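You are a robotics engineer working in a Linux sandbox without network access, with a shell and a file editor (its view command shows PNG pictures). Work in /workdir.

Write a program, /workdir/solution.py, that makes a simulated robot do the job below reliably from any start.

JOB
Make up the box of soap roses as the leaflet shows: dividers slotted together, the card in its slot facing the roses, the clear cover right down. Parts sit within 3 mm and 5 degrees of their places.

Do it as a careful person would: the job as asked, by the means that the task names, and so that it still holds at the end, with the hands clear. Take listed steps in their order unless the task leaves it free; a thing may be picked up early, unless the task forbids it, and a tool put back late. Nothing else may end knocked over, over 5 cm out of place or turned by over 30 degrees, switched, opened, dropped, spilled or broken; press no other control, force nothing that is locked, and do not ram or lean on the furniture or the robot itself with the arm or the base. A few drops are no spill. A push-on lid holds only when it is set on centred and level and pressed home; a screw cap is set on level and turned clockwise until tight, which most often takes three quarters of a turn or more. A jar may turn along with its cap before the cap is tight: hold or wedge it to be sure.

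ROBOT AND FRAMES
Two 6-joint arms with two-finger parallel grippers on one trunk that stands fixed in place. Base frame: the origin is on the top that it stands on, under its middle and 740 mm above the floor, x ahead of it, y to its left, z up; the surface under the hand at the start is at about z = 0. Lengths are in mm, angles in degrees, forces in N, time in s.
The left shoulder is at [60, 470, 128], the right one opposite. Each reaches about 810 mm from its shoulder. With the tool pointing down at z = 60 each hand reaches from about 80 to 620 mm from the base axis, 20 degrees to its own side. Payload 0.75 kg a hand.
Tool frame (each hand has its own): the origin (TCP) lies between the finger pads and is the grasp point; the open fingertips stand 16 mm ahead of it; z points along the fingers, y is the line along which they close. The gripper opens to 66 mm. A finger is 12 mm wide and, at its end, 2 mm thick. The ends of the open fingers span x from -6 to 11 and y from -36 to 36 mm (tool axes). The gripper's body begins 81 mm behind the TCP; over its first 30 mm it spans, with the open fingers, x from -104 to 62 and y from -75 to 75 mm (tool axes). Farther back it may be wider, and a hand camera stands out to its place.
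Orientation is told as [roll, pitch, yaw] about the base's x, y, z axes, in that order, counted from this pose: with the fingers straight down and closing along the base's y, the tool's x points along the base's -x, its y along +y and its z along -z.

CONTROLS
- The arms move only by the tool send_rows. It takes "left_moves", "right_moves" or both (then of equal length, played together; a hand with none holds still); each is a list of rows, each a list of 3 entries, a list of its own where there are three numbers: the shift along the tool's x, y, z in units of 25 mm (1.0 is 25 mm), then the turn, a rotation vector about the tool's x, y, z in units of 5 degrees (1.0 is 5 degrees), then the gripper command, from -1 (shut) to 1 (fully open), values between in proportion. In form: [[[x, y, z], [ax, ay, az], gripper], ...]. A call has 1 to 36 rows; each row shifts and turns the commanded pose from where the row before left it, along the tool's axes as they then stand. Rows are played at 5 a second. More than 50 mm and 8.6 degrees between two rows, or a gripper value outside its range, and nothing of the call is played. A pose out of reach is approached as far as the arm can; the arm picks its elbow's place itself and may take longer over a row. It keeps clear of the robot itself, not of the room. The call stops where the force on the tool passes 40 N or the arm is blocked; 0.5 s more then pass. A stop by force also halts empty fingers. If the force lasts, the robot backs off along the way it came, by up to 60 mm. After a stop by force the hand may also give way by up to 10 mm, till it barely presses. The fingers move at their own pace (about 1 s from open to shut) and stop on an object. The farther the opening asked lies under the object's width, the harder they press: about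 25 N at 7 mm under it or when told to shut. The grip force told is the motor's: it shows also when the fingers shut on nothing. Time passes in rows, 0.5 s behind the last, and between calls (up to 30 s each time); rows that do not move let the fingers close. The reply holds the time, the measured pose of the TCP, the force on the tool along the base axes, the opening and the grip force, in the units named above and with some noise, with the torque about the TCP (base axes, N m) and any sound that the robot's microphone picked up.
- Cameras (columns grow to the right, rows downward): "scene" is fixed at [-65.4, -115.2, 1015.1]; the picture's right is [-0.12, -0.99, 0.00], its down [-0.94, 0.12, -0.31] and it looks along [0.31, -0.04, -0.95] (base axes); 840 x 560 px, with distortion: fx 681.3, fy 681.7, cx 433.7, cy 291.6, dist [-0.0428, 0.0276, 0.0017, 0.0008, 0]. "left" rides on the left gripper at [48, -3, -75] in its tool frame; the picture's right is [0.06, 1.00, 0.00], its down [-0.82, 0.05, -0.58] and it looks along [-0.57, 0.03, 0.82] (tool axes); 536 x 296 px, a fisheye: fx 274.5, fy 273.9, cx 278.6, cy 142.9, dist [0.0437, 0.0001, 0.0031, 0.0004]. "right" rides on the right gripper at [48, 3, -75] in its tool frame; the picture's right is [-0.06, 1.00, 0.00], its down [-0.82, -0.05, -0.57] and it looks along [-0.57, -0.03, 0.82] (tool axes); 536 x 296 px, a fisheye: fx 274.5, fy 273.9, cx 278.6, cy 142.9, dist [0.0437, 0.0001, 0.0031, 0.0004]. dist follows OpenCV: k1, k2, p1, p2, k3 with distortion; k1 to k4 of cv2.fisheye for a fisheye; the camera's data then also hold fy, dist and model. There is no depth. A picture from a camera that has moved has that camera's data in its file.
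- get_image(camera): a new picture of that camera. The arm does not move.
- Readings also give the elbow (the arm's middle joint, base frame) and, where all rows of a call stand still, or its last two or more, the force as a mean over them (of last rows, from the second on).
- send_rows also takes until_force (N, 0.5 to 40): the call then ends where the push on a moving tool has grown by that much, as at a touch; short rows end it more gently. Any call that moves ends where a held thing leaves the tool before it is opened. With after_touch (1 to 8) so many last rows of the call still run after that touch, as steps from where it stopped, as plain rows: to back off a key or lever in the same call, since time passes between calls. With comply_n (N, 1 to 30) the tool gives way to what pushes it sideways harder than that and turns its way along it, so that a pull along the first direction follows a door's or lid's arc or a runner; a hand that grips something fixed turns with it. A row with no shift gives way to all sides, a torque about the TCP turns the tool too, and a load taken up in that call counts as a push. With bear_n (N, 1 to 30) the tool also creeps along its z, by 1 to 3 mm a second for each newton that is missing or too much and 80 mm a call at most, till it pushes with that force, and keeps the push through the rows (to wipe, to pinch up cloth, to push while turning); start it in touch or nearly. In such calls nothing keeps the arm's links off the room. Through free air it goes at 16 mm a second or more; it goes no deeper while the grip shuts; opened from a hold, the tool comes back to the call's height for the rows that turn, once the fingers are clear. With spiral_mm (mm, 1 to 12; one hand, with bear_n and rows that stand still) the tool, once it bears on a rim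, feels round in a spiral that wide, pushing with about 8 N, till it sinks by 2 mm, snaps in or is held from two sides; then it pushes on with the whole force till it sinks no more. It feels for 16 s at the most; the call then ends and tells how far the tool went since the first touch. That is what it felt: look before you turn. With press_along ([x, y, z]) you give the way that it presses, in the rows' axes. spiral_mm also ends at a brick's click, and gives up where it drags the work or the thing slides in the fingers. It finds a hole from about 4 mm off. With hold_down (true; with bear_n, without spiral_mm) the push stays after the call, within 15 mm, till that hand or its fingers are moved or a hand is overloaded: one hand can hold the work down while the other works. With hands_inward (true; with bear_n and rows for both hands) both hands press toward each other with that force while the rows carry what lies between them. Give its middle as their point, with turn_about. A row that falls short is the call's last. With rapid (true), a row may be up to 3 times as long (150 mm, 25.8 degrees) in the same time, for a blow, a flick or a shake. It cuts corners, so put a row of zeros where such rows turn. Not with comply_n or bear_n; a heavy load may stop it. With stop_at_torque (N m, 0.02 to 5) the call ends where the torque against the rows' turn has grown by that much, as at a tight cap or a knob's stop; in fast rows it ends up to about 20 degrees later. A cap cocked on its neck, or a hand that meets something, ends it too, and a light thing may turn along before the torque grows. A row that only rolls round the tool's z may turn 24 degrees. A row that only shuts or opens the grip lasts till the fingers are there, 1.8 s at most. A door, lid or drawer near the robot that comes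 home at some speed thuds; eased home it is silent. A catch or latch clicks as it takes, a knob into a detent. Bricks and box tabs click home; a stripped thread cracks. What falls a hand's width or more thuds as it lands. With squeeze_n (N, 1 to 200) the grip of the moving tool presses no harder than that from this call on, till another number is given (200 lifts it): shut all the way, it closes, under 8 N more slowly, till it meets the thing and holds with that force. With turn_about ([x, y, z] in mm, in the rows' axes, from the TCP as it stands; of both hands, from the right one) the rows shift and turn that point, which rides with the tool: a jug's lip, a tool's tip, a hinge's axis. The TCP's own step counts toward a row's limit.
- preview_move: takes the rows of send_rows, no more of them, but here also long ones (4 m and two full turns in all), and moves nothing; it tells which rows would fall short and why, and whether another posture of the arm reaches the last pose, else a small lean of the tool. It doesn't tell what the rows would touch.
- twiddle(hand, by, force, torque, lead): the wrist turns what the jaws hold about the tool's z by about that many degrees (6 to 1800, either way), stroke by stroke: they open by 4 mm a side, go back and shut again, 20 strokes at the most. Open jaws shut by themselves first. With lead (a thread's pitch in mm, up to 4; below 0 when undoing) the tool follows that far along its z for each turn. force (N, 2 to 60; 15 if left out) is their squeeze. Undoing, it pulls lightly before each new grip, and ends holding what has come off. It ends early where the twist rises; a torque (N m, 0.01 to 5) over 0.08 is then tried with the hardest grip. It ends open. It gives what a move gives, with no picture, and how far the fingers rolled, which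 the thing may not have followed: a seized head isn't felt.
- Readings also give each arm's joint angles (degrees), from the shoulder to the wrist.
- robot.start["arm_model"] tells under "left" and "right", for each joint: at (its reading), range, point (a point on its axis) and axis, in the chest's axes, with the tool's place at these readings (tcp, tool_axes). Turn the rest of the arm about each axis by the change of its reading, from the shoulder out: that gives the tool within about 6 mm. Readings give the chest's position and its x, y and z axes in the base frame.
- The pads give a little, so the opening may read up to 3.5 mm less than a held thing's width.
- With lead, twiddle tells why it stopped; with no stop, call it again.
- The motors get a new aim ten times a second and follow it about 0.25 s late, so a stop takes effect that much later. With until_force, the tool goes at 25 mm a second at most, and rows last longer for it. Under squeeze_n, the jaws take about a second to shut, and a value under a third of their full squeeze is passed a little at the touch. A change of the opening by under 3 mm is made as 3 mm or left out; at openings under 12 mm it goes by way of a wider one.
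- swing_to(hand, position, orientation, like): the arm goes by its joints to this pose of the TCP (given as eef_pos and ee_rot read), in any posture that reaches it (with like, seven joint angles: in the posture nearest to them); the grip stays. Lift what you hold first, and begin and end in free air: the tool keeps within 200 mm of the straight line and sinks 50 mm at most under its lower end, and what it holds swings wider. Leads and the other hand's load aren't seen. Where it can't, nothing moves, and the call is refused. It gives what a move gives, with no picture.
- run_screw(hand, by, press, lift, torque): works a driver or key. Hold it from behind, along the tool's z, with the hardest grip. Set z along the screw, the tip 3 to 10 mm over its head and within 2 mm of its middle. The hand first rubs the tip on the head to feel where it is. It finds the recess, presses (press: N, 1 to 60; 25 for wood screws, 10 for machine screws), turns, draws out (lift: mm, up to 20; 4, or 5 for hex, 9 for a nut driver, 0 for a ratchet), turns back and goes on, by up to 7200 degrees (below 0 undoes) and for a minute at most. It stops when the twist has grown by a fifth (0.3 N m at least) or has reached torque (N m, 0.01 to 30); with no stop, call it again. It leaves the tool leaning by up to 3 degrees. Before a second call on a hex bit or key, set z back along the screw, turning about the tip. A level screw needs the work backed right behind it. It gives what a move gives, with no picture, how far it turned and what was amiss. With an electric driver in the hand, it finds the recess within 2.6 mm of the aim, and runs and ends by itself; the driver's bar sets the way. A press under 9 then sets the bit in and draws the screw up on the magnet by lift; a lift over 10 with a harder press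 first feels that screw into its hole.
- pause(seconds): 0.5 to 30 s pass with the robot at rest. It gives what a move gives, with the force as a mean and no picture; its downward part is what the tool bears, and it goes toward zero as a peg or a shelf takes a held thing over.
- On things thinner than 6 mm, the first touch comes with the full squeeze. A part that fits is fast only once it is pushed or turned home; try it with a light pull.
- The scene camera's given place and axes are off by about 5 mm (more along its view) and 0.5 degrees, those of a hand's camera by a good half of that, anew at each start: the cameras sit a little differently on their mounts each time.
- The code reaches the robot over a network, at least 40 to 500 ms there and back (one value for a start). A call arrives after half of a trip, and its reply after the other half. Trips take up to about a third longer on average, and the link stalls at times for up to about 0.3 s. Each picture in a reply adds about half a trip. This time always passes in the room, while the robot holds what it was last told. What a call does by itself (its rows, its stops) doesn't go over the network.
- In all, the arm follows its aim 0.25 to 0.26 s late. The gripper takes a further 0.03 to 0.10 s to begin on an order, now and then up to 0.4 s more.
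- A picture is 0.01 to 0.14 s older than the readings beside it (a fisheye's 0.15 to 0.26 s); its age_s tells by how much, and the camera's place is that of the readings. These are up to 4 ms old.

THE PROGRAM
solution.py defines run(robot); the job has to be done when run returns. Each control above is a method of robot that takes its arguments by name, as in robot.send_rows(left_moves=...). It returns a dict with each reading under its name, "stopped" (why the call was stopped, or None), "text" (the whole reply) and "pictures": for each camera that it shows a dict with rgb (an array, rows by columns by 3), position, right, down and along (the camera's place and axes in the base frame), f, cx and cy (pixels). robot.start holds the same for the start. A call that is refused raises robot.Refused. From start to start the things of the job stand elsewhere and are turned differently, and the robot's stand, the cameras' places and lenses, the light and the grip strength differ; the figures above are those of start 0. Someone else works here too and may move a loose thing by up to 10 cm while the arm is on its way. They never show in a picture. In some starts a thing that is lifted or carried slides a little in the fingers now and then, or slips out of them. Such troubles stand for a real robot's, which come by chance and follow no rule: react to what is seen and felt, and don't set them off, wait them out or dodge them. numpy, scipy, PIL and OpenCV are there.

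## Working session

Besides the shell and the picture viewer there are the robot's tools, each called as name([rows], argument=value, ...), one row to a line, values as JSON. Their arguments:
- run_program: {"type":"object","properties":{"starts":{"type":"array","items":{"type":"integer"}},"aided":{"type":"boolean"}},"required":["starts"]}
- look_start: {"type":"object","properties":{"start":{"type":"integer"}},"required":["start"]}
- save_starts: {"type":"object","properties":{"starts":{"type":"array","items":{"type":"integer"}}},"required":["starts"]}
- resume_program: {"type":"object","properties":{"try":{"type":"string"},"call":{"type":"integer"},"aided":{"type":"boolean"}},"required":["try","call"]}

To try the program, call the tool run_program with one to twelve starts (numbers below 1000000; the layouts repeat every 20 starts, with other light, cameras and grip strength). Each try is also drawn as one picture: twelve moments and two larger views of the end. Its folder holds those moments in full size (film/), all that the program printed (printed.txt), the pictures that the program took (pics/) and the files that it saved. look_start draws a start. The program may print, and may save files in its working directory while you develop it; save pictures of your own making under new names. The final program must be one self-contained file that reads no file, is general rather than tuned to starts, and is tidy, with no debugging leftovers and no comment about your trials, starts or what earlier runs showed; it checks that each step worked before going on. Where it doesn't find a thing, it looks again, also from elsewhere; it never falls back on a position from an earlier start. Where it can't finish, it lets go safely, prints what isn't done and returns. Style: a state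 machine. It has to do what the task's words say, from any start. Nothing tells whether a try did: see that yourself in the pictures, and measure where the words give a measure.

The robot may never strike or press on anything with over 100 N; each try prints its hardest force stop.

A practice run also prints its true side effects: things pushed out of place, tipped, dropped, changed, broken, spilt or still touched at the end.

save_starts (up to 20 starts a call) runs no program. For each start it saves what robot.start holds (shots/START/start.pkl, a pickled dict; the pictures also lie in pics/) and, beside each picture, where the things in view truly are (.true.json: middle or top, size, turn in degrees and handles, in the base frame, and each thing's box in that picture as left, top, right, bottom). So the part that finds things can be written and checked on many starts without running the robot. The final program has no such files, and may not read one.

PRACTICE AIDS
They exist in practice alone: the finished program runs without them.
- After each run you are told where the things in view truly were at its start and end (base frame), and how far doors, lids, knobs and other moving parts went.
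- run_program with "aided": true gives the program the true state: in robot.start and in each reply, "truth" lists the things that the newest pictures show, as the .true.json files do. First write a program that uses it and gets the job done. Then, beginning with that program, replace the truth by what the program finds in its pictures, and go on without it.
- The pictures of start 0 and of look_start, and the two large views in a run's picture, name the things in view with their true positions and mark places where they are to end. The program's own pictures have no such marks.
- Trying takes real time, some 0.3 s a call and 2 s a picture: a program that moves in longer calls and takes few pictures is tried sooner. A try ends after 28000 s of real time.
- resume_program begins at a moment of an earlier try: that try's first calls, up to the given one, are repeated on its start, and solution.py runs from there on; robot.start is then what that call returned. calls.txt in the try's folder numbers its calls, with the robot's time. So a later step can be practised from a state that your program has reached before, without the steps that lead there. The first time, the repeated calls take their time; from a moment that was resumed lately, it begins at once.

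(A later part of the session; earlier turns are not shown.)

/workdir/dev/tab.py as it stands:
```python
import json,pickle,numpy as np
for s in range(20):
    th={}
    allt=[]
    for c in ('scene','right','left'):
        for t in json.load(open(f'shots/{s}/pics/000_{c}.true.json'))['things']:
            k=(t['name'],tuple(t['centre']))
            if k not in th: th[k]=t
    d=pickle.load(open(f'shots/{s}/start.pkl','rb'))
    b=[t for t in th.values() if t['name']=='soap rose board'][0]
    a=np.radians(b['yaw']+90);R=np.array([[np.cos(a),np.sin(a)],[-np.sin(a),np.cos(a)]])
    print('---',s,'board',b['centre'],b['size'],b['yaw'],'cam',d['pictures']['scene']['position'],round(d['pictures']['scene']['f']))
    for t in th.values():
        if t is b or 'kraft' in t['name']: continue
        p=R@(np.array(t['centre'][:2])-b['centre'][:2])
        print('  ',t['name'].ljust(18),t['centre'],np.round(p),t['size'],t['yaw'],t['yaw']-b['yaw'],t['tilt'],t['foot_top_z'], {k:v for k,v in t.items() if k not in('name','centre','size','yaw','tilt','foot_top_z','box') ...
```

View /workdir/dev/m0.png

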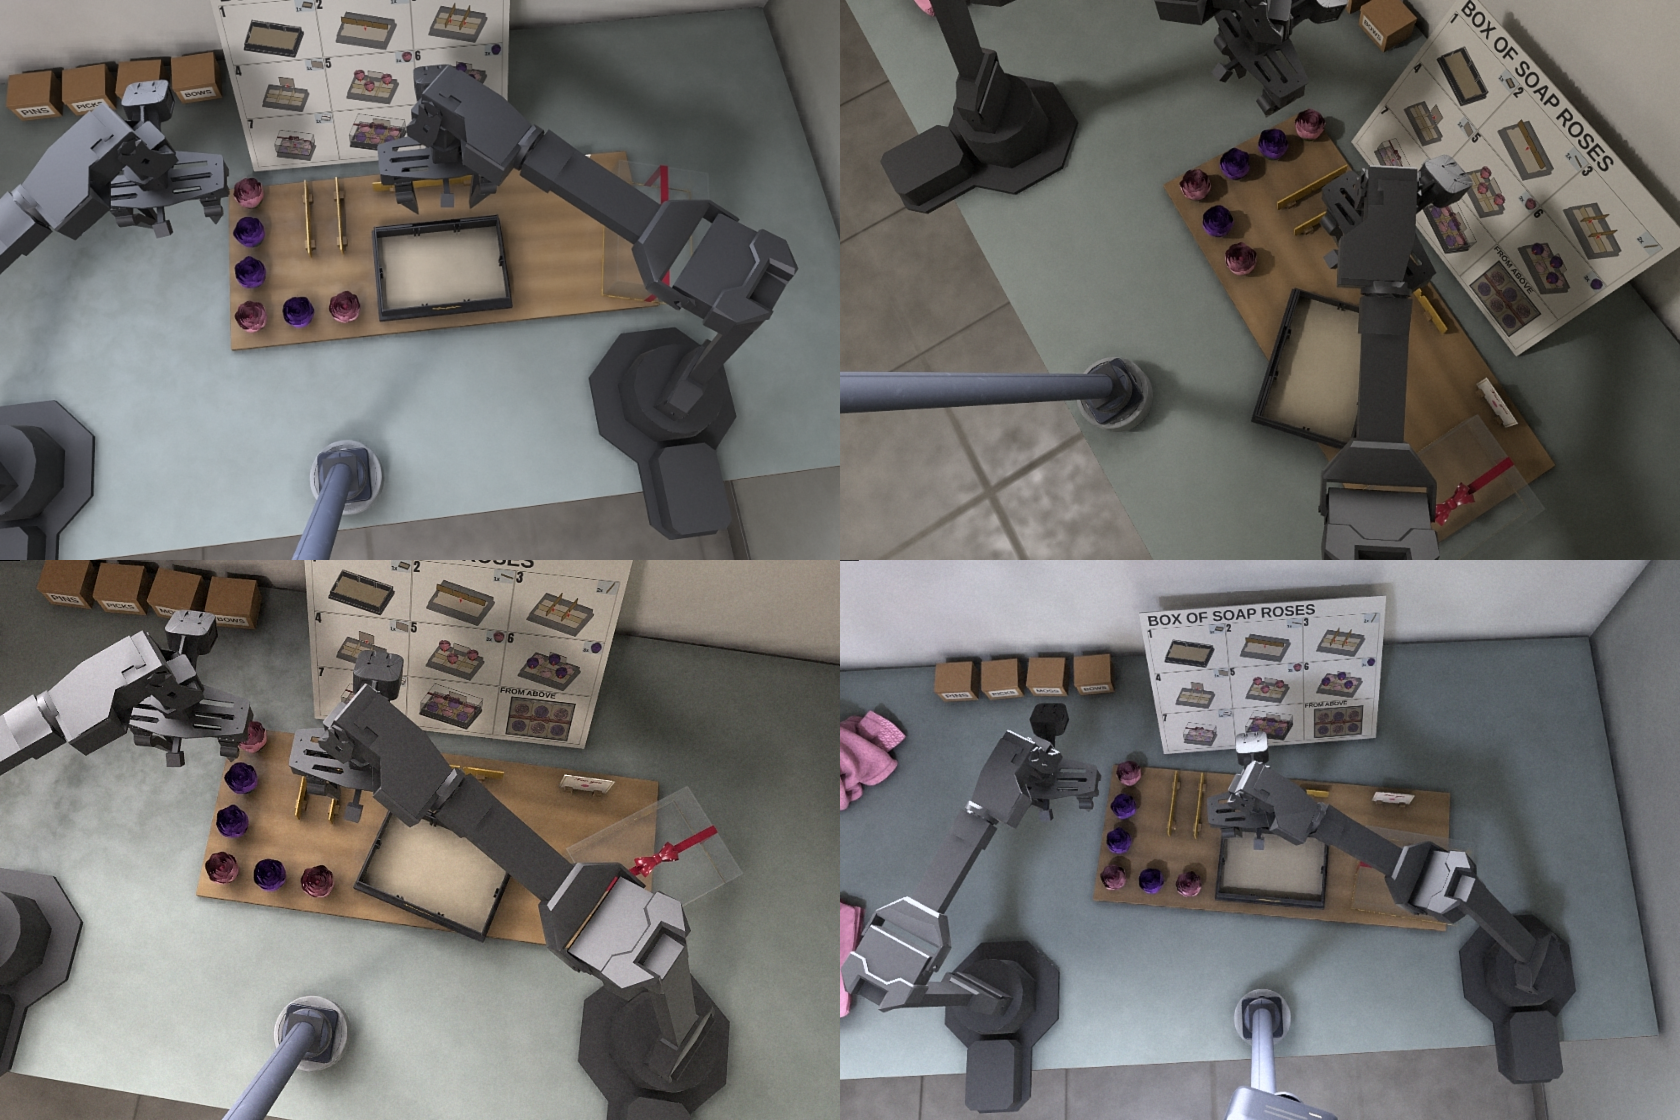

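```bash
cd /workdir; python3 dev/tab.py | grep -E -- "---|tray|cover|leaflet" | sed 's/\.0\b//g; s/\[204, 148, 36\]//; s/\[200, 144, 87\]//; s/\[420, 193, 265\]//; s/\[660, 270, 19\]//' ; python3 dev/tab.py | awk '{print $1,$2,$3}' | grep -v -- --- | sed 's/\[.*//' | sort | uniq -c
```

```text
--- 0 board [338, -169, 9]  -91 cam [ -65.4 -115.2 1015.1] 681
   gift tray          [296, -169, 27] [-42.  -1.]  -91 0 0 [9, 45] 
   clear cover        [304, -504, 52] [ -28. -336.]  -13 78 6 [0, 104] 
   soap rose leaflet  [598, -96, 133] [259.  78.]  -91 0 0 [0, 265] 
--- 1 board [345, -82, 9]  -92 cam [ 103.8 -250.5 1018.7] 710
   gift tray          [267, -125, 27] [-76. -46.]  40 132 0 [9, 45] 
   clear cover        [298, -368, 52] [ -37. -287.]  180 272 0 [9, 96] 
   soap rose leaflet  [613, -53, 133] [267.  38.]  -89 3 0 [0, 265] 
--- 2 board [304, -118, 9]  -89 cam [  20.5 -166.2 1061.2] 734
   gift tray          [257, -135, 27] [-47. -16.]  -104 -15 0 [9, 45] 
   clear cover        [299, -431, 52] [ -10. -313.]  -54 35 0 [9, 96] 
   soap rose leaflet  [570, -116, 133] [266.  -3.]  -88 1 0 [0, 265] 
--- 3 board [320, -39, 9]  -98 cam [ -37.   -12.4 1354.9] 735
   gift tray          [278, -33, 27] [-42.   0.]  -98 0 0 [9, 45] 
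   clear cover        [240, -287, 52] [ -45. -257.]  78 176 0 [9, 96] 
   soap rose leaflet  [620, -38, 133] [297.  43.]  -88 10 0 [0, 265] 
--- 4 board [357, -146, 9]  -88 cam [  95.1 -168.2 1051. ] 735
   gift tray          [315, -148, 27] [-42.  -1.]  -88 0 0 [9, 45] 
   clear cover        [313, -444, 51] [ -54. -296.]  -22 66 6 [0, 102] 
   soap rose leaflet  [621, -178, 133] [263. -41.]  -91 -3 0 [0, 265] 
--- 5 board [347, -170, 9]  -90 cam [-326.8  391.1  441.8] 735
   gift tray          [305, -169, 27] [-42.   1.]  -90 0 0 [9, 45] 
   clear cover        [314, -458, 52] [ -33. -288.]  -178 -88 0 [9, 96] 
   soap rose leaflet  [600, -178, 133] [253.  -8.]  -90 0 0 [0, 265] 
--- 6 board [343, -168, 9]  -91 cam [ -92.5 -220.2 1345.4] 735
   gift tray          [301, -167, 27] [-42.   0.]  -91 0 0 [9, 45] 
   clear cover        [261, -398, 52] [ -78. -231.]  99 190 0 [9, 96] 
   soap rose leaflet  [622, -92, 133] [278.  81.]  -91 0 0 [0, 265] 
--- 7 board [352, -161, 9]  -89 cam [ 124.5  -99.3 1019.7] 602
   gift tray          [310, -162, 27] [-42.  -0.]  -89 0 0 [9, 45] 
   clear cover        [332, -396, 52] [ -24. -235.]  1 90 0 [9, 96] 
   soap rose leaflet  [622, -161, 133] [270.  -5.]  -90 -1 0 [0, 265] 
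--- 8 board [291, -42, 9]  -91 cam [-133.6  242.4 1337.7] 735
   gift tray          [222, -41, 27] [-69.  -0.]  -171 -80 0 [9, 45] 
   clear cover        [208, -290, 52] [ -79. -249.]  -5 86 0 [9, 96] 
   soap rose leaflet  [560, -80, 133] [270. -33.]  -92 -1 0 [0, 265] 
--- 9 board [359, -154, 9]  -88 cam [  59.5 -310.6  993.6] 735
   gift tray          [317, -156, 27] [-42.  -1.]  -88 0 0 [9, 45] 
   clear cover        [308, -395, 52] [ -59. -239.]  -175 -87 0 [9, 96] 
   soap rose leaflet  [620, -150, 133] [261.  -5.]  -90 -2 0 [0, 265] 
--- 10 board [342, -75, 9]  -90 cam [-529.2 1465.9 1365.9] 735
   gift tray          [272, -123, 27] [-70. -48.]  -19 71 0 [9, 45] 
   clear cover        [298, -361, 52] [ -44. -286.]  -177 -87 4 [0, 103] 
   soap rose leaflet  [611, -36, 133] [269.  39.]  -89 1 0 [0, 265] 
--- 11 board [352, -147, 9]  -90 cam [ -64.8 -158.8 1370.2] 735
   gift tray          [311, -246, 27] [-41. -99.]  -4 86 0 [9, 45] 
   clear cover        [316, -451, 52] [ -36. -304.]  171 261 0 [9, 96] 
   soap rose leaflet  [606, -142, 133] [254.   5.]  -91 -1 0 [0, 265] 
--- 12 board [337, -138, 9]  -91 cam [   6.5 -355.  1009.2] 701
   gift tray          [260, -139, 27] [-77.  -2.]  -16 75 0 [9, 45] 
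   clear cover        [296, -421, 52] [ -36. -284.]  -146 -55 0 [9, 96] 
   soap rose leaflet  [609, -159, 133] [272. -16.]  -90 1 0 [0, 265] 
--- 13 board [357, -161, 9]  -88 cam [  32.8 -443.4 1014. ] 715
   gift tray          [293, -189, 27] [-65. -26.]  -88 0 0 [9, 45] 
   clear cover        [319, -472, 52] [ -49. -309.]  -125 -37 0 [9, 96] 
   soap rose leaflet  [622, -110, 133] [267.  42.]  -89 -1 0 [0, 265] 
--- 14 board [353, -169, 9]  -89 cam [-119.8 -386.5 1301.5] 735
   gift tray          [282, -201, 27] [-72. -31.]  27 116 0 [9, 45] 
   clear cover        [331, -404, 52] [ -26. -235.]  1 90 0 [9, 96] 
   soap rose leaflet  [611, -130, 133] [259.  34.]  -90 -1 0 [0, 265] 
--- 15 board [306, -112, 9]  -89 cam [  -1.4  -38.8 1003.1] 639
   gift tray          [224, -132, 27] [-82. -19.]  -149 -60 0 [9, 45] 
   clear cover        [284, -347, 52] [ -26. -235.]  1 90 0 [9, 96] 
   soap rose leaflet  [567, -148, 133] [260. -41.]  -91 -2 0 [0, 265] 
--- 16 board [345, -101, 9]  -89 cam [ -26.   -69.5 1036.2] 675
   gift tray          [277, -76, 27] [-68.  26.]  -178 -89 0 [9, 45] 
   clear cover        [307, -422, 51] [ -44. -320.]  -37 52 4 [0, 102] 
   soap rose leaflet  [603, -96, 133] [258.   0.]  -88 1 0 [0, 265] 
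--- 17 board [348, -167, 9]  -91 cam [-176.4   21.5 1276.3] 735
   gift tray          [326, -192, 27] [-22. -25.]  -72 19 0 [9, 45] 
   clear cover        [317, -401, 52] [ -27. -235.]  -1 90 0 [9, 96] 
   soap rose leaflet  [611, -141, 133] [263.  31.]  -88 3 0 [0, 265] 
--- 18 board [351, -136, 9]  -90 cam [ 124.9  -73.3 1016.7] 622
   gift tray          [327, -168, 27] [-24. -32.]  -93 -3 0 [9, 45] 
   clear cover        [324, -371, 52] [ -27. -235.]  0 90 0 [9, 96] 
   soap rose leaflet  [613, -113, 133] [262.  23.]  -90 0 0 [0, 265] 
--- 19 board [340, -150, 9]  -90 cam [-242.3 -245.9 1331. ] 735
   gift tray          [298, -150, 27] [-42.   0.]  -90 0 0 [9, 45] 
   clear cover        [294, -470, 52] [ -46. -320.]  -124 -34 0 [9, 96] 
   soap rose leaflet  [620, -220, 133] [280. -70.]  -90 0 0 [0, 265] 
     20 clear cover 
     20 gift tray 
     20 long divider 
     20 message card 
     60 pink soap rose
     60 purple soap rose
     40 short divider 
     20 soap rose leaflet
```

View /workdir/dev/m1.png

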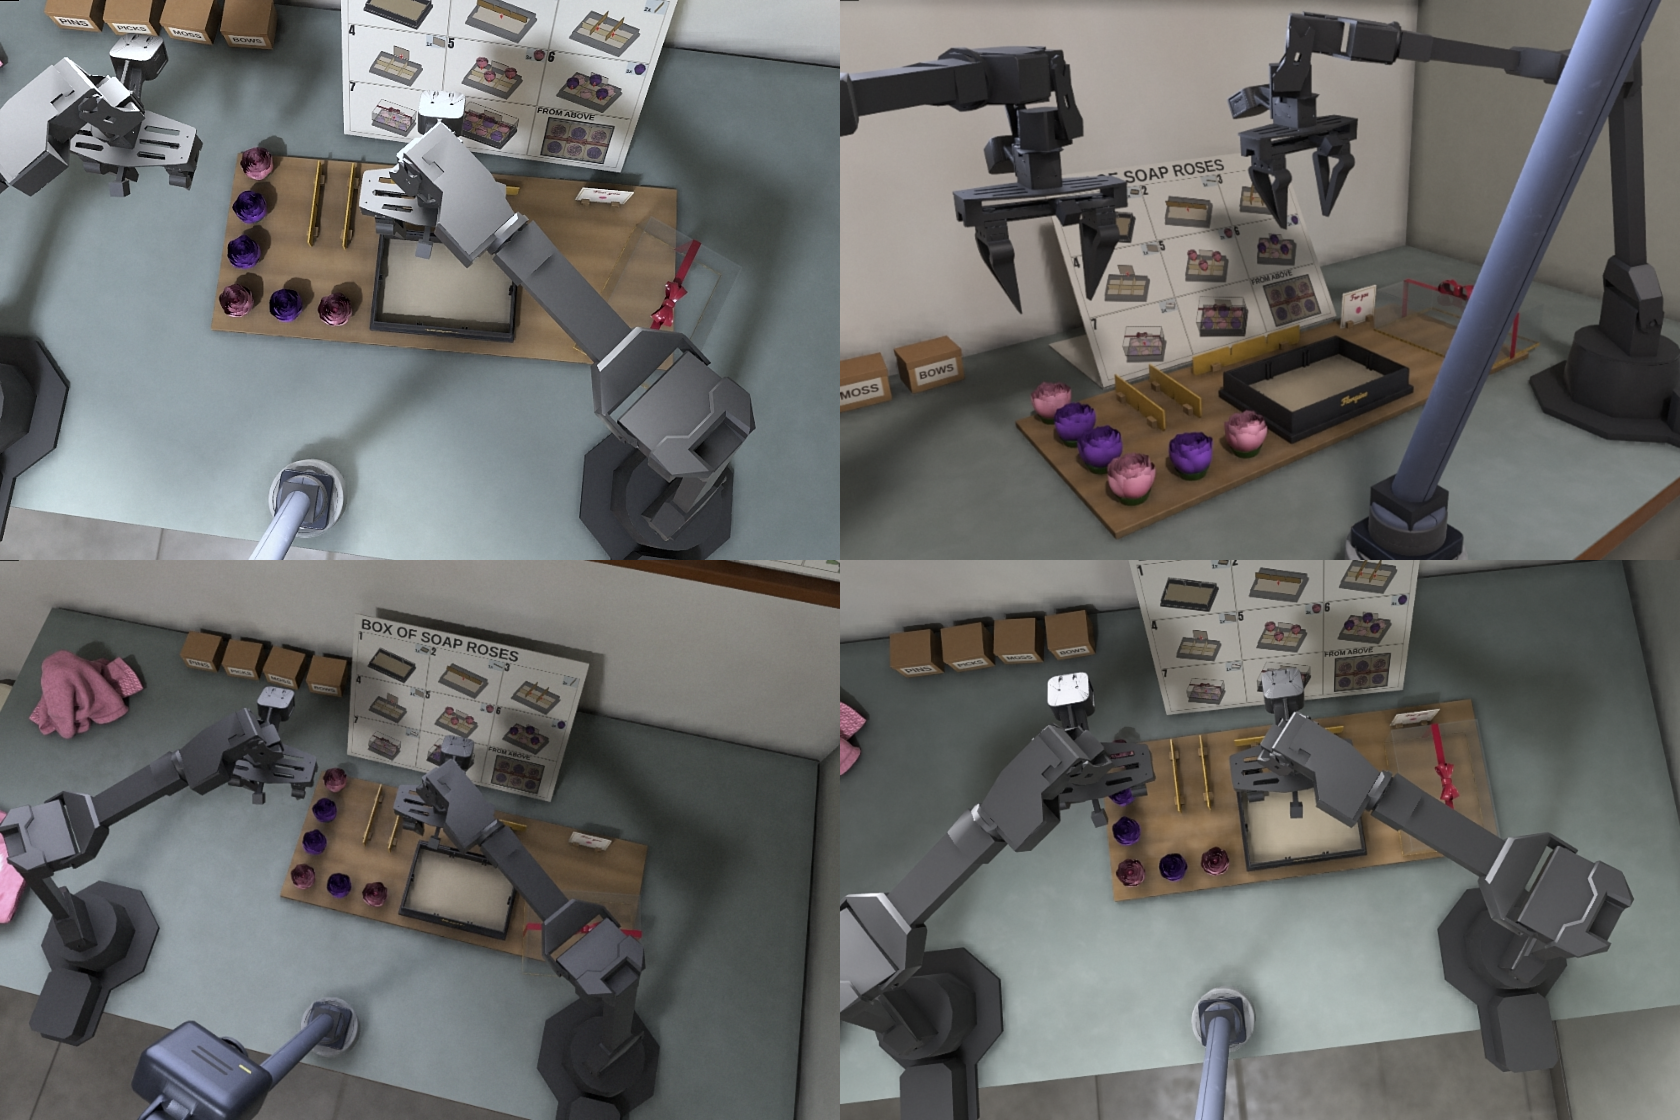

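View /workdir/dev/m2.png

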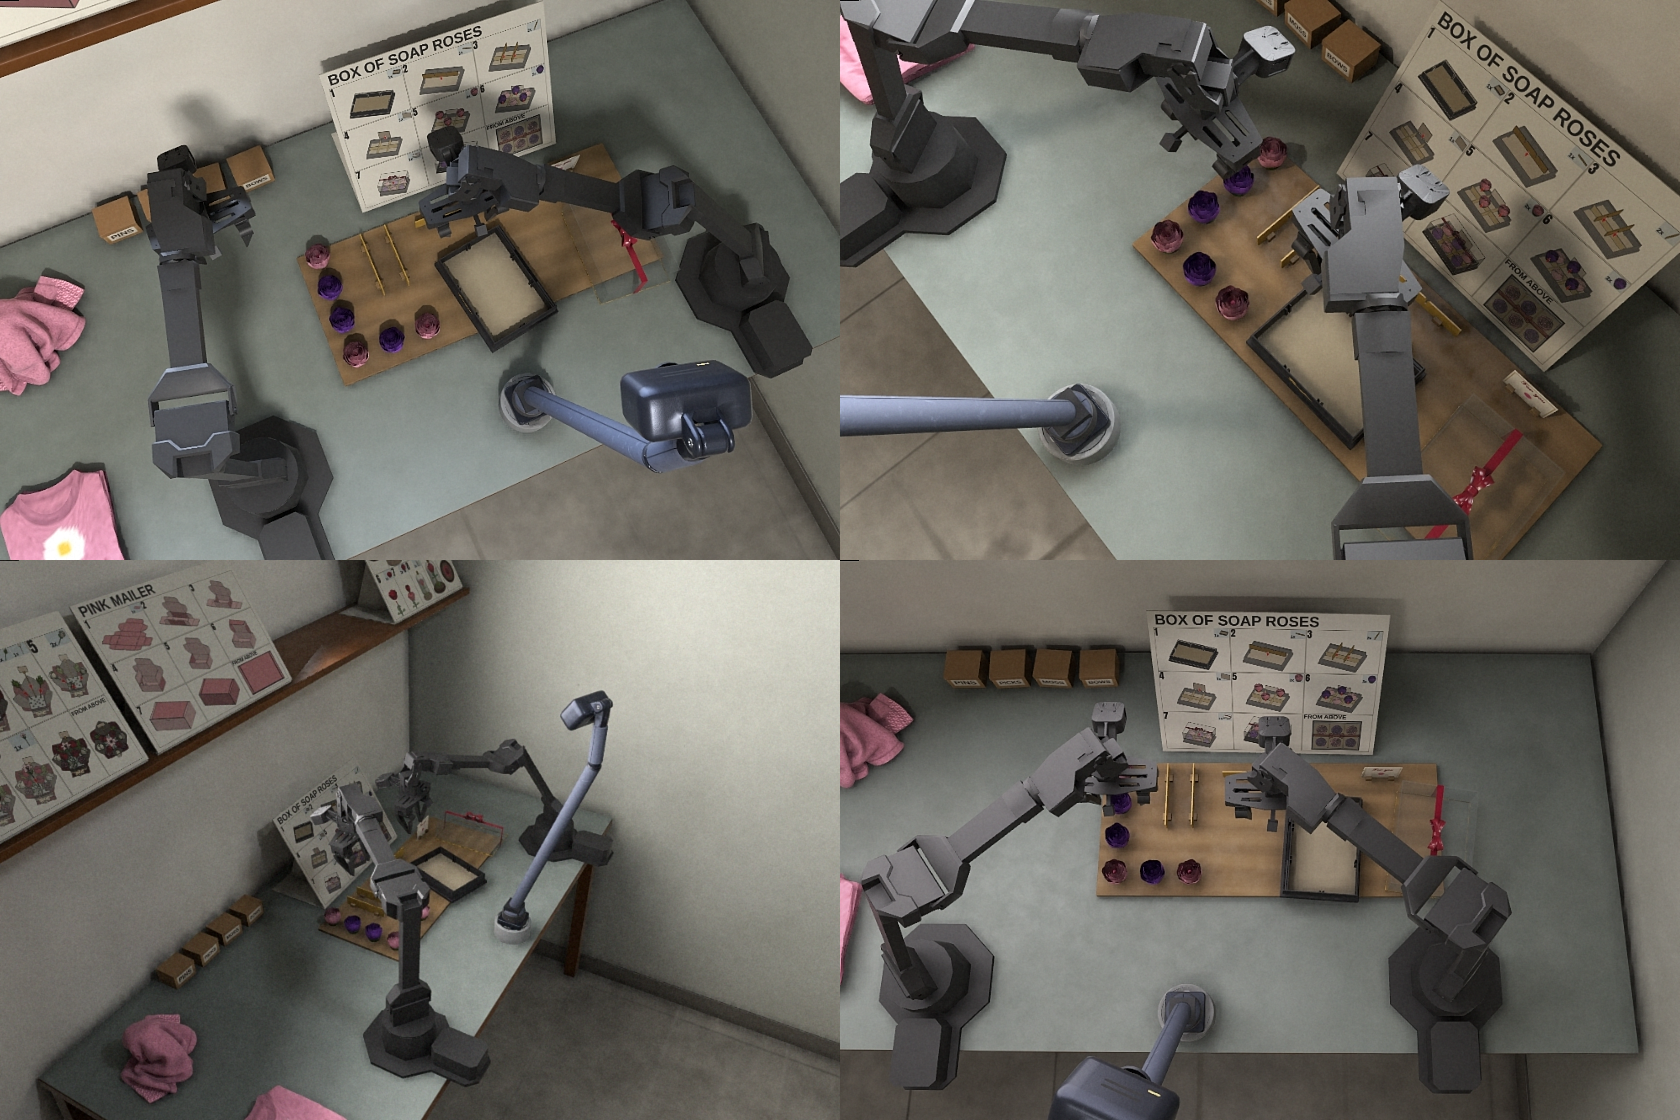

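```bash
cd /workdir; python3 -c "
from PIL import Image
im=Image.open('shots/5/pics/000_scene.png').crop((160,230,720,540)).resize((1680,930),Image.LANCZOS); im.save('dev/a.png')
"; python3 -c "import cv2,scipy,numpy;print(cv2.__version__,scipy.__version__,numpy.__version__)"; python3 -c "import mujoco" ; python3 -c "import matplotlib"; which gcc g++ cc; ls /workdir/pics
```

```text
4.12.0 1.16.1 2.3.5Traceback (most recent call last):
  File "<string>", line 1, in <module>
    import matplotlib
ModuleNotFoundError: No module named 'matplotlib'
which: no gcc in (/usr/local/sbin:/usr/local/bin:/usr/sbin:/usr/bin:/sbin:/bin)
which: no g++ in (/usr/local/sbin:/usr/local/bin:/usr/sbin:/usr/bin:/sbin:/bin)
which: no cc in (/usr/local/sbin:/usr/local/bin:/usr/sbin:/usr/bin:/sbin:/bin)
```

View /workdir/dev/a.png

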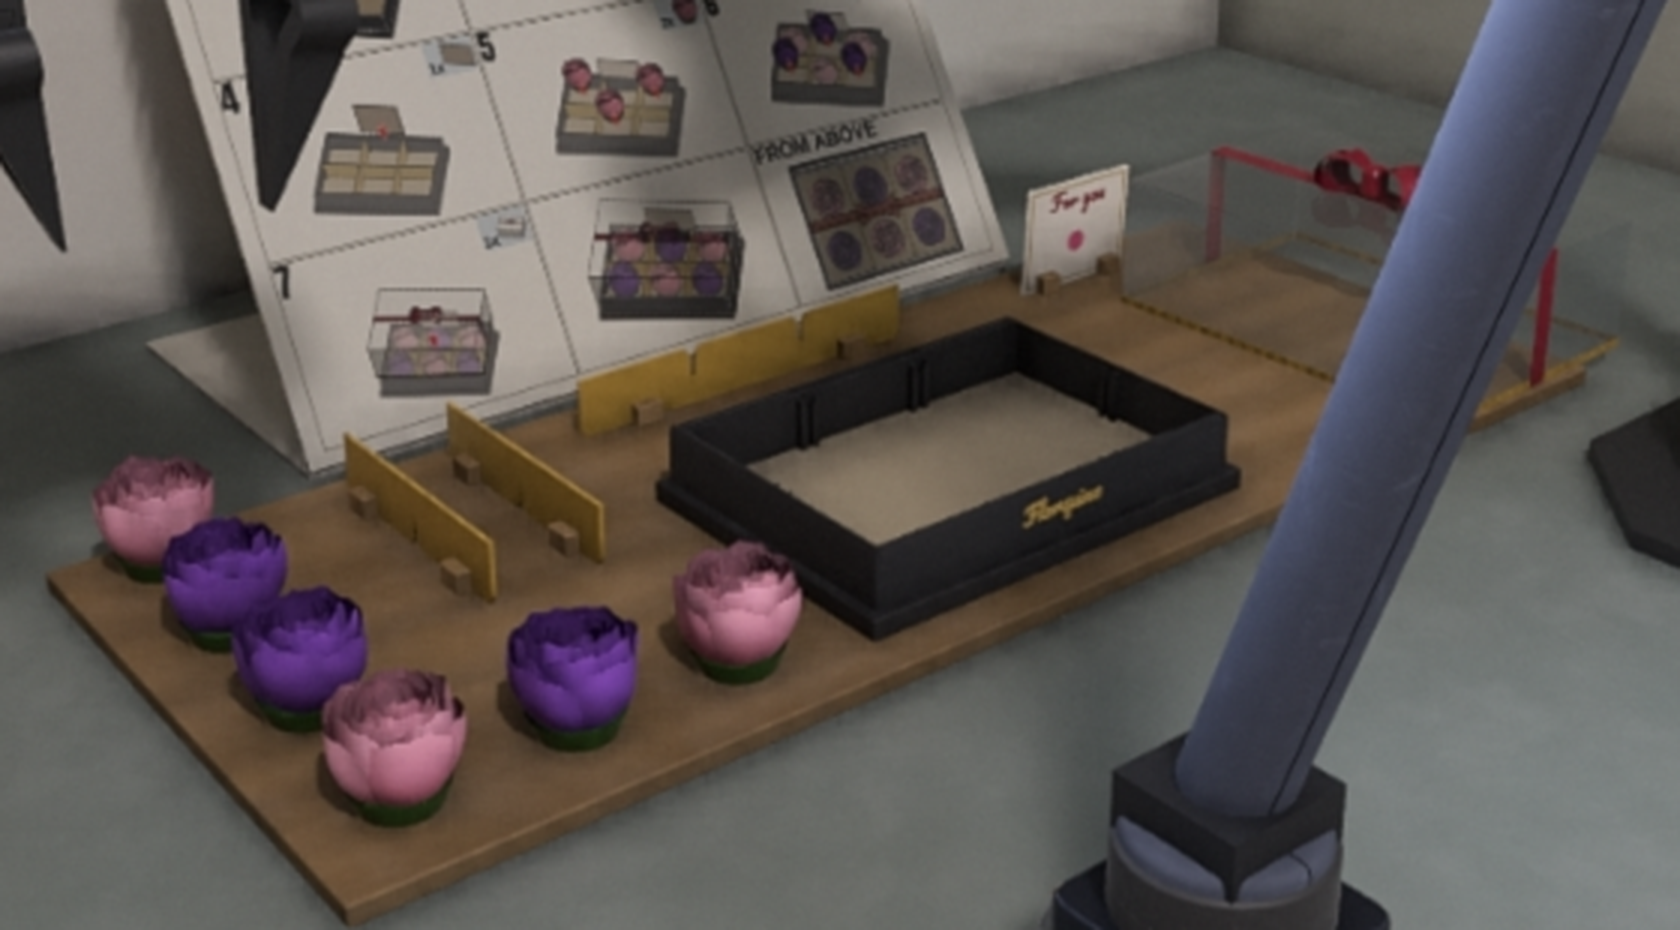

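```bash
cd /workdir; cat > dev/base.py <<'E'
import numpy as np, pickle, time
from scipy.spatial.transform import Rotation as Rot
R0=np.diag([-1.,1.,-1.])
def pose(r,h):
    T=np.eye(4);T[:3,:3]=Rot.from_euler('xyz',r[h+'_ee_rot'],degrees=True).as_matrix()@R0;T[:3,3]=r[h+'_eef_pos'];return T
def mk(p,rpy):
    T=np.eye(4);T[:3,:3]=Rot.from_euler('xyz',rpy,degrees=True).as_matrix()@R0;T[:3,3]=p;return T
def rows(A,B,g,step=30,ang=7):
    rv=Rot.from_matrix(A[:3,:3].T@B[:3,:3]).as_rotvec(degrees=True)
    d=B[:3,3]-A[:3,3]
    n=int(max(1,np.ceil(np.linalg.norm(d)/step),np.ceil(np.linalg.norm(rv)/ang)))
    out=[];R=A[:3,:3]
    for i in range(n):
        out.append([(R.T@d/n/25).tolist(),(rv/n/5).tolist(),g])
        R=R@Rot.from_rotvec(rv/n,degrees=True).as_matrix()
    return out
E
cat dev/base.py > solution.py; cat >> solution.py <<'E'
def run(robot):
    r=robot.start
    print([m for m in dir(robot) if not m.startswith('_')])
    print(r.get('truth'))
    cmd={h:pose(r,h) for h in ('left','right')}
    def go(h,p,rpy,g=1):
        nonlocal r
        B=mk(p,rpy)
        rr=rows(cmd[h],B,g)
        t=time.time()
        for i in range(0,len(rr),36):
            r=robot.send_rows(**{h+'_moves':rr[i:i+36]})
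        cmd[h]=B
        print(h,p,rpy,'->',r[h+'_eef_pos'],r[h+'_ee_rot'],r[h+'_force'],r['clock'],r['stopped'],list(r.get('pictures',{})),round(time.time()-t,2))
    def pic(c):
        t=time.time()
        q=robot.get_image(camera=c)
        print('pic',c,list(q.keys()),round(time.time()-t,2))
    go('right',[330,-169,140],[0,0,0]); print(r['text']); print(r.keys())
    pic('right')
    go('right',[250,-169,110],[0,0,0]);pic('right')
    go('right',[300,-169,65],[0,0,0]);pic('right')
    go('right',[335,-169,65],[0,0,0]);pic('right')
    go('right',[335,-169,65],[0,0,90]);pic('right')
    go('right',[300,-130,65],[0,0,90]);pic('right')
    go('right',[280,-220,110],[0,0,90]);pic('right')
    go('right',[380,-100,150],[0,-20,0]);pic('right')
    go('right',[420,-100,200],[0,-30,0]);pic('right')
    go('right',[390,-169,60],[0,0,0]);pic('right')
    go('right',[390,-169,150],[0,0,0])
    go('right',[380,-385,140],[0,0,0]);pic('right')
    go('right',[300,-450,140],[0,0,-90]);pic('right')
    go('right',[300,-490,125],[0,0,-100]);pic('right')
    go('right',[290,-500,125],[0,0,-13]);pic('right')
    go('left',[400,100,70],[0,0,-90]);pic('left')
    go('left',[330,110,70],[0,0,-90]);pic('left')
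    pic('scene')
E
```

```text
(no output)
```

run_program(starts=[0], aided=true)

```text
start 0: the program ran to its end; ended at 33 s after 34 calls; force stops 0; side effects: sp purple3 is still touched; picture: runs/003_start0/film.png
truly, at the start (base frame, mm): gift tray middle [296.0, -169.0, 27.0], turned -91.0 degrees; long divider middle [443.0, -170.0, 23.0], turned -91.0 degrees; short divider middle [400.0, -20.0, 23.0], turned -1.0 degrees; short divider middle [401.0, 30.0, 23.0], turned -1.0 degrees; pink soap rose middle [245.0, -18.0, 30.0], turned -91.0 degrees; purple soap rose middle [246.0, 52.0, 29.0], turned -41.0 degrees; pink soap rose middle [247.0, 122.0, 30.0], turned 9.0 degrees; purple soap rose middle [317.0, 121.0, 29.0], turned 59.0 degrees; pink soap rose middle [452.0, 119.0, 30.0], turned 109.0 degrees; purple soap rose middle [385.0, 120.0, 29.0], turned 159.0 degrees; message card middle [440.0, -385.0, 38.0], turned -91.0 degrees; clear cover middle [304.0, -504.0, 52.0], turned -13.0 degrees; soap rose board middle [338.0, -169.0, 9.0], turned -91.0 degrees; soap rose leaflet middle [598.0, -96.0, 133.0], turned -91.0 degrees; kraft stock box middle [688.0, 204.0, 23.0], turned -88.0 degrees
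truly, at the end (base frame, mm): gift tray middle [296.0, -169.0, 27.0], turned -91.0 degrees; long divider middle [443.0, -170.0, 23.0], turned -91.0 degrees; short divider middle [400.0, -20.0, 23.0], turned -1.0 degrees; short divider middle [401.0, 30.0, 23.0], turned -1.0 degrees; pink soap rose middle [245.0, -18.0, 30.0], turned -91.0 degrees; purple soap rose middle [246.0, 52.0, 29.0], turned -41.0 degrees; pink soap rose middle [237.0, 124.0, 30.0], turned 22.0 degrees; purple soap rose middle [281.0, 133.0, 29.0], turned 40.0 degrees; pink soap rose middle [452.0, 119.0, 30.0], turned 109.0 degrees; purple soap rose middle [349.0, 131.0, 29.0], turned 144.0 degrees; message card middle [440.0, -385.0, 38.0], turned -91.0 degrees; clear cover middle [304.0, -504.0, 52.0], turned -13.0 degrees; soap rose board middle [338.0, -169.0, 9.0], turned -91.0 degrees; soap rose leaflet middle [598.0, -96.0, 133.0], turned -91.0 degrees; kraft stock box middle [688.0, 204.0, 23.0], turned -88.0 degrees; kraft stock box middle [688.0, 296.0, 23.0], turned -94.0 degrees
th', 'pictures'] 1.03
right [335, -169, 65] [0, 0, 0] -> [332.9, -171.4, 66.2] [0.1, -0.1, -0.1] [-7.2, -6.6, -1.3] 4.8 None [] 0.73
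pic right ['stopped', 'text', 'taken', 'truth', 'pictures'] 1.06
right [335, -169, 65] [0, 0, 90] -> [333.6, -169.4, 66.1] [0.3, 0.0, 89.8] [-7.7, -6.4, -1.1] 8.1 None [] 2.08
pic right ['stopped', 'text', 'taken', 'truth', 'pictures'] 1.84
right [300, -130, 65] [0, 0, 90] -> [299.7, -130.0, 65.6] [0.2, 0.1, 90.1] [-6.0, -8.4, -0.6] 9.1 None [] 1.0
pic right ['stopped', 'text', 'taken', 'truth', 'pictures'] 1.12
right [280, -220, 110] [0, 0, 90] -> [280.8, -215.9, 108.5] [0.1, -0.1, 90.0] [5.4, 7.4, -1.8] 10.6 None [] 1.09
pic right ['stopped', 'text', 'taken', 'truth', 'pictures'] 1.26
right [380, -100, 150] [0, -20, 0] -> [379.4, -102.7, 151.0] [0.0, -19.8, 0.2] [-6.0, -11.1, -3.5] 14.0 None [] 2.23
pic right ['stopped', 'text', 'taken', 'truth', 'pictures'] 1.88
right [420, -100, 200] [0, -30, 0] -> [417.4, -99.7, 199.8] [0.2, -29.5, -0.1] [-6.8, -10.4, -4.1] 15.2 None [] 0.87
pic right ['stopped', 'text', 'taken', 'truth', 'pictures'] 1.08
right [390, -169, 60] [0, 0, 0] -> [390.1, -168.0, 65.5] [0.5, -0.5, -0.2] [2.2, 0.2, 3.7] 17.0 None [] 1.13
pic right ['stopped', 'text', 'taken', 'truth', 'pictures'] 1.1
right [390, -169, 150] [0, 0, 0] -> [387.9, -168.0, 139.2] [-0.6, 0.9, 0.0] [0.5, 1.8, -5.3] 18.3 None [] 0.85
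right [380, -385, 140] [0, 0, 0] -> [379.3, -383.1, 137.8] [0.5, 0.7, -0.2] [9.9, 2.2, 1.1] 20.4 None [] 1.44
pic right ['stopped', 'text', 'taken', 'truth', 'pictures'] 1.7
right [300, -450, 140] [0, 0, -90] -> [302.0, -448.1, 140.0] [-0.2, 0.7, -89.8] [7.7, 0.6, 0.0] 23.7 None [] 1.93
pic right ['stopped', 'text', 'taken', 'truth', 'pictures'] 1.15
right [300, -490, 125] [0, 0, -100] -> [300.0, -486.8, 127.0] [0.0, 0.9, -99.5] [1.0, 1.1, 4.7] 24.9 None [] 0.8
pic right ['stopped', 'text', 'taken', 'truth', 'pictures'] 1.03
right [290, -500, 125] [0, 0, -13] -> [291.9, -498.6, 123.8] [0.9, 0.4, -13.3] [9.2, -0.8, 0.8] 28.1 None [] 1.91
pic right ['stopped', 'text', 'taken', 'truth', 'pictures'] 1.62
left [400, 100, 70] [0, 0, -90] -> [397.5, 101.5, 72.4] [-0.1, 0.3, -89.8] [-8.6, 8.9, 0.3] 31.4 None [] 2.04
pic left ['stopped', 'text', 'taken', 'truth', 'pictures'] 1.23
left [330, 110, 70] [0, 0, -90] -> [330.7, 110.7, 63.1] [-0.4, 0.8, -89.9] [8.4, -10.6, -0.9] 32.6 None [] 1.19
pic left ['stopped', 'text', 'taken', 'truth', 'pictures'] 1.27
pic scene ['stopped', 'text', 'taken', 'truth', 'pictures'] 1.14
```

```bash
cd /workdir; ls runs/003_start0 runs/003_start0/pics | head -70; cut -c1-400 runs/003_start0/printed.txt | head -40; head -c 1200 runs/003_start0/calls.txt
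cat > dev/mont.py <<'E'
import sys,glob
from PIL import Image,ImageDraw
def mont(files,out,cols=2,scale=1.6):
    ims=[Image.open(f).convert('RGB') for f in files]
    w,h=int(536*scale),int(296*scale)
    M=Image.new('RGB',(w*cols,h*((len(ims)+cols-1)//cols)))
    for i,(f,im) in enumerate(zip(files,ims)):
        im=im.resize((w,h),Image.BICUBIC);ImageDraw.Draw(im).text((3,3),f.split('/')[-1],fill=(255,255,0))
        M.paste(im,(w*(i%cols),h*(i//cols)))
    M.save(out)
if __name__=='__main__':
    mont(sys.argv[3:],'/workdir/dev/a.png',int(sys.argv[1]),float(sys.argv[2]))
E
python3 dev/mont.py 2 1.8 $(ls runs/003_start0/pics/*_right.png | head -7 | tail -6)
```

```text
runs/003_start0:
calls.txt
film
film.png
pics
printed.txt
solution.py

runs/003_start0/pics:
000_left.json
000_left.png
000_right.json
000_right.png
000_scene.json
000_scene.png
002_right.json
002_right.png
004_right.json
004_right.png
006_right.json
006_right.png
008_right.json
008_right.png
011_right.json
011_right.png
013_right.json
013_right.png
015_right.json
015_right.png
018_right.json
018_right.png
020_right.json
020_right.png
022_right.json
022_right.png
026_right.json
026_right.png
028_right.json
028_right.png
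030_right.json
030_right.png
033_right.json
033_right.png
035_left.json
035_left.png
037_left.json
037_left.png
038_scene.json
038_scene.png
['Refused', 'start']
[{'name': 'gift tray', 'centre': [296.0, -169.0, 27.0], 'size': [204.0, 148.0, 36.0], 'yaw': -91.0, 'tilt': 0, 'foot_top_z': [9.0, 45.0]}, {'name': 'long divider', 'centre': [443.0, -170.0, 23.0], 'size': [187.0, 2.0, 28.0], 'yaw': -91.0, 'tilt': 0, 'foot_top_z': [9.0, 37.0]}, {'name': 'short divider', 'centre': [400.0, -20.0, 23.0], 'size': [125.0, 2.0, 28.0], 'yaw': -1.0, 'tilt': 0, 'foot_top_z'
right [330, -169, 140] [0, 0, 0] -> [328.8, -168.4, 145.0] [0.3, -0.3, -0.1] [0.6, 1.6, 4.2] 1.2 None [] 1.03
clock: 1.2
left_eef_pos: [319.1, 151.5, 248.0]
left_ee_rot: [0.5, 0.4, -0.3]
left_force: [3.8, -5.4, 4.0]
left_torque: [0.23, 0.18, 0.03]
left_gripper_width: 65.9
left_grip_force: 0.1
left_joint angles: [50.9, 10.9, 0.0, 72.2, 0.0, 97.6, 50.6]
left_elbow: [133.1, 381.0, 411.2]
right_eef_pos: [328.8, -168.4, 145.0]
right_ee_rot: [0.3, -0.3, -0.1]
right_force: [0.6, 1.6, 4.2]
right_torque: [-0.21, 0.09, -0.02]
right_gripper_width: 65.9
right_grip_force: 0.0
right_joint angles: [48.3, 10.0, 0.0, 93.3, 0.0, 76.4, 48.4]
right_elbow: [133.0, -387.1, 413.0]
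right joints allow a turn about the tool's z of: [120.0, -220.0]
chest position: [0.1, -0.1, 128.0]
chest axes: [[1.0, 0.0, 0.0], [0.0, 1.0, 0.0], [0.0, 0.0, 1.0]]
dict_keys(['stopped', 'text', 'clock', 'left_eef_pos', 'left_ee_rot', 'left_force', 'left_torque', 'left_gripper_width', 'left_grip_force', 'left_joint angles', 'left_elbow', 'right_eef_pos', 'right_ee_rot', 'right_force', 'right_torque', 'right_gripper_width', 'right_grip_force', 'right_joint angles', 'right_elbow', "right joints allow a turn about the tool's z of", 'chest position', 'chest axes'
pic right ['stopped', 'text', 'taken', 'truth', 'pictures'] 1.35
right [250, -169, 110] [0, 0, 0] -> [251.3, -170.0, 107.0] [-0.6, 0.2, 0.0] [5.6, 8.9, 0.1] 2.6 None [] 0.84
pic right ['stopped', 'text', 'taken', 'truth', 'pictures'] 1.07
right [300, -169, 65] [0, 0, 0] -> [296.9, -172.8, 66.7] [-0.3, 0.1, -0.2] [-5.0, -7.1, 0.1] 3.8 None [] 0.77
pic right ['stopped', 'text', 'taken', 'truth', 'pictures'] 1.03
right [335, -169, 65] [0, 0, 0] -> [332.9, -171.4, 66.2] [0.1, -0.1, -0.1] [-7.2, -6.6, -1.3] 4.8 None [] 0.73
pic right ['stopped', 'text', 'taken', 'truth', 'pictures'] 1.06
right [335, -169, 65] [0, 0, 90] -> [333.6, -169.4, 66.1] [0.3, 0.0, 89.8] [-7.7, -6.4, -1.1] 8.1 None [] 2.08
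pic right ['stopped', 'text', 'taken', 'truth', 'pictures'] 1.84
right [300, -130, 65] [0, 0, 90] -> [299.7, -130.0, 65.6] [0.2, 0.1, 90.1] [-6.0, -8.4, -0.6] 9.1 None [] 1.0
pic right ['stopped', 'text', 'taken', 'truth', 'pictures'] 1.12
right [280, -220, 110] [0, 0, 90] -> [280.8, -215.9, 108.5] [0.1, -0.1, 90.0] [5.4, 7.4, -1.8] 10.6 None [] 1.09
pic right ['stopped', 'text', 'taken', 'truth', 'pictures'] 1.26
right [380, -100, 150] [0, -20, 0] -> [379.4, -102.7, 151.0] [0.0, -19.8, 0.2] [-6.0, -11.1, -3.5] 14.0 None [] 2.23
pic right ['stopped', 'text', 'taken', 'truth', 'pictures'] 1.88
right [420, -100, 200] [0, -30, 0] -> [417.4, -99.7, 199.8] [0.2, -29.5, -0.1] [-6.8, -10.4, -4.1] 15.2 None [] 0.87
1 1.2 s send_rows
2 1.4 s get_image
3 2.6 s send_rows
4 2.6 s get_image
5 3.8 s send_rows
6 3.8 s get_image
7 4.8 s send_rows
8 4.9 s get_image
9 8.1 s send_rows
10 8.1 s get_image
11 9.1 s send_rows
12 9.2 s get_image
13 10.6 s send_rows
14 10.6 s get_image
15 14.0 s send_rows
16 14.0 s get_image
17 15.2 s send_rows
18 15.3 s get_image
19 17.0 s send_rows
20 17.1 s get_image
21 18.3 s send_rows
22 20.4 s send_rows
23 20.5 s get_image
24 23.7 s send_rows
25 23.7 s get_image
26 24.9 s send_rows
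27 24.9 s get_image
28 28.1 s send_rows
29 28.2 s get_image
30 31.4 s send_rows
31 31.4 s get_image
32 32.6 s send_rows
33 32.7 s get_image
34 32.8 s get_image
```

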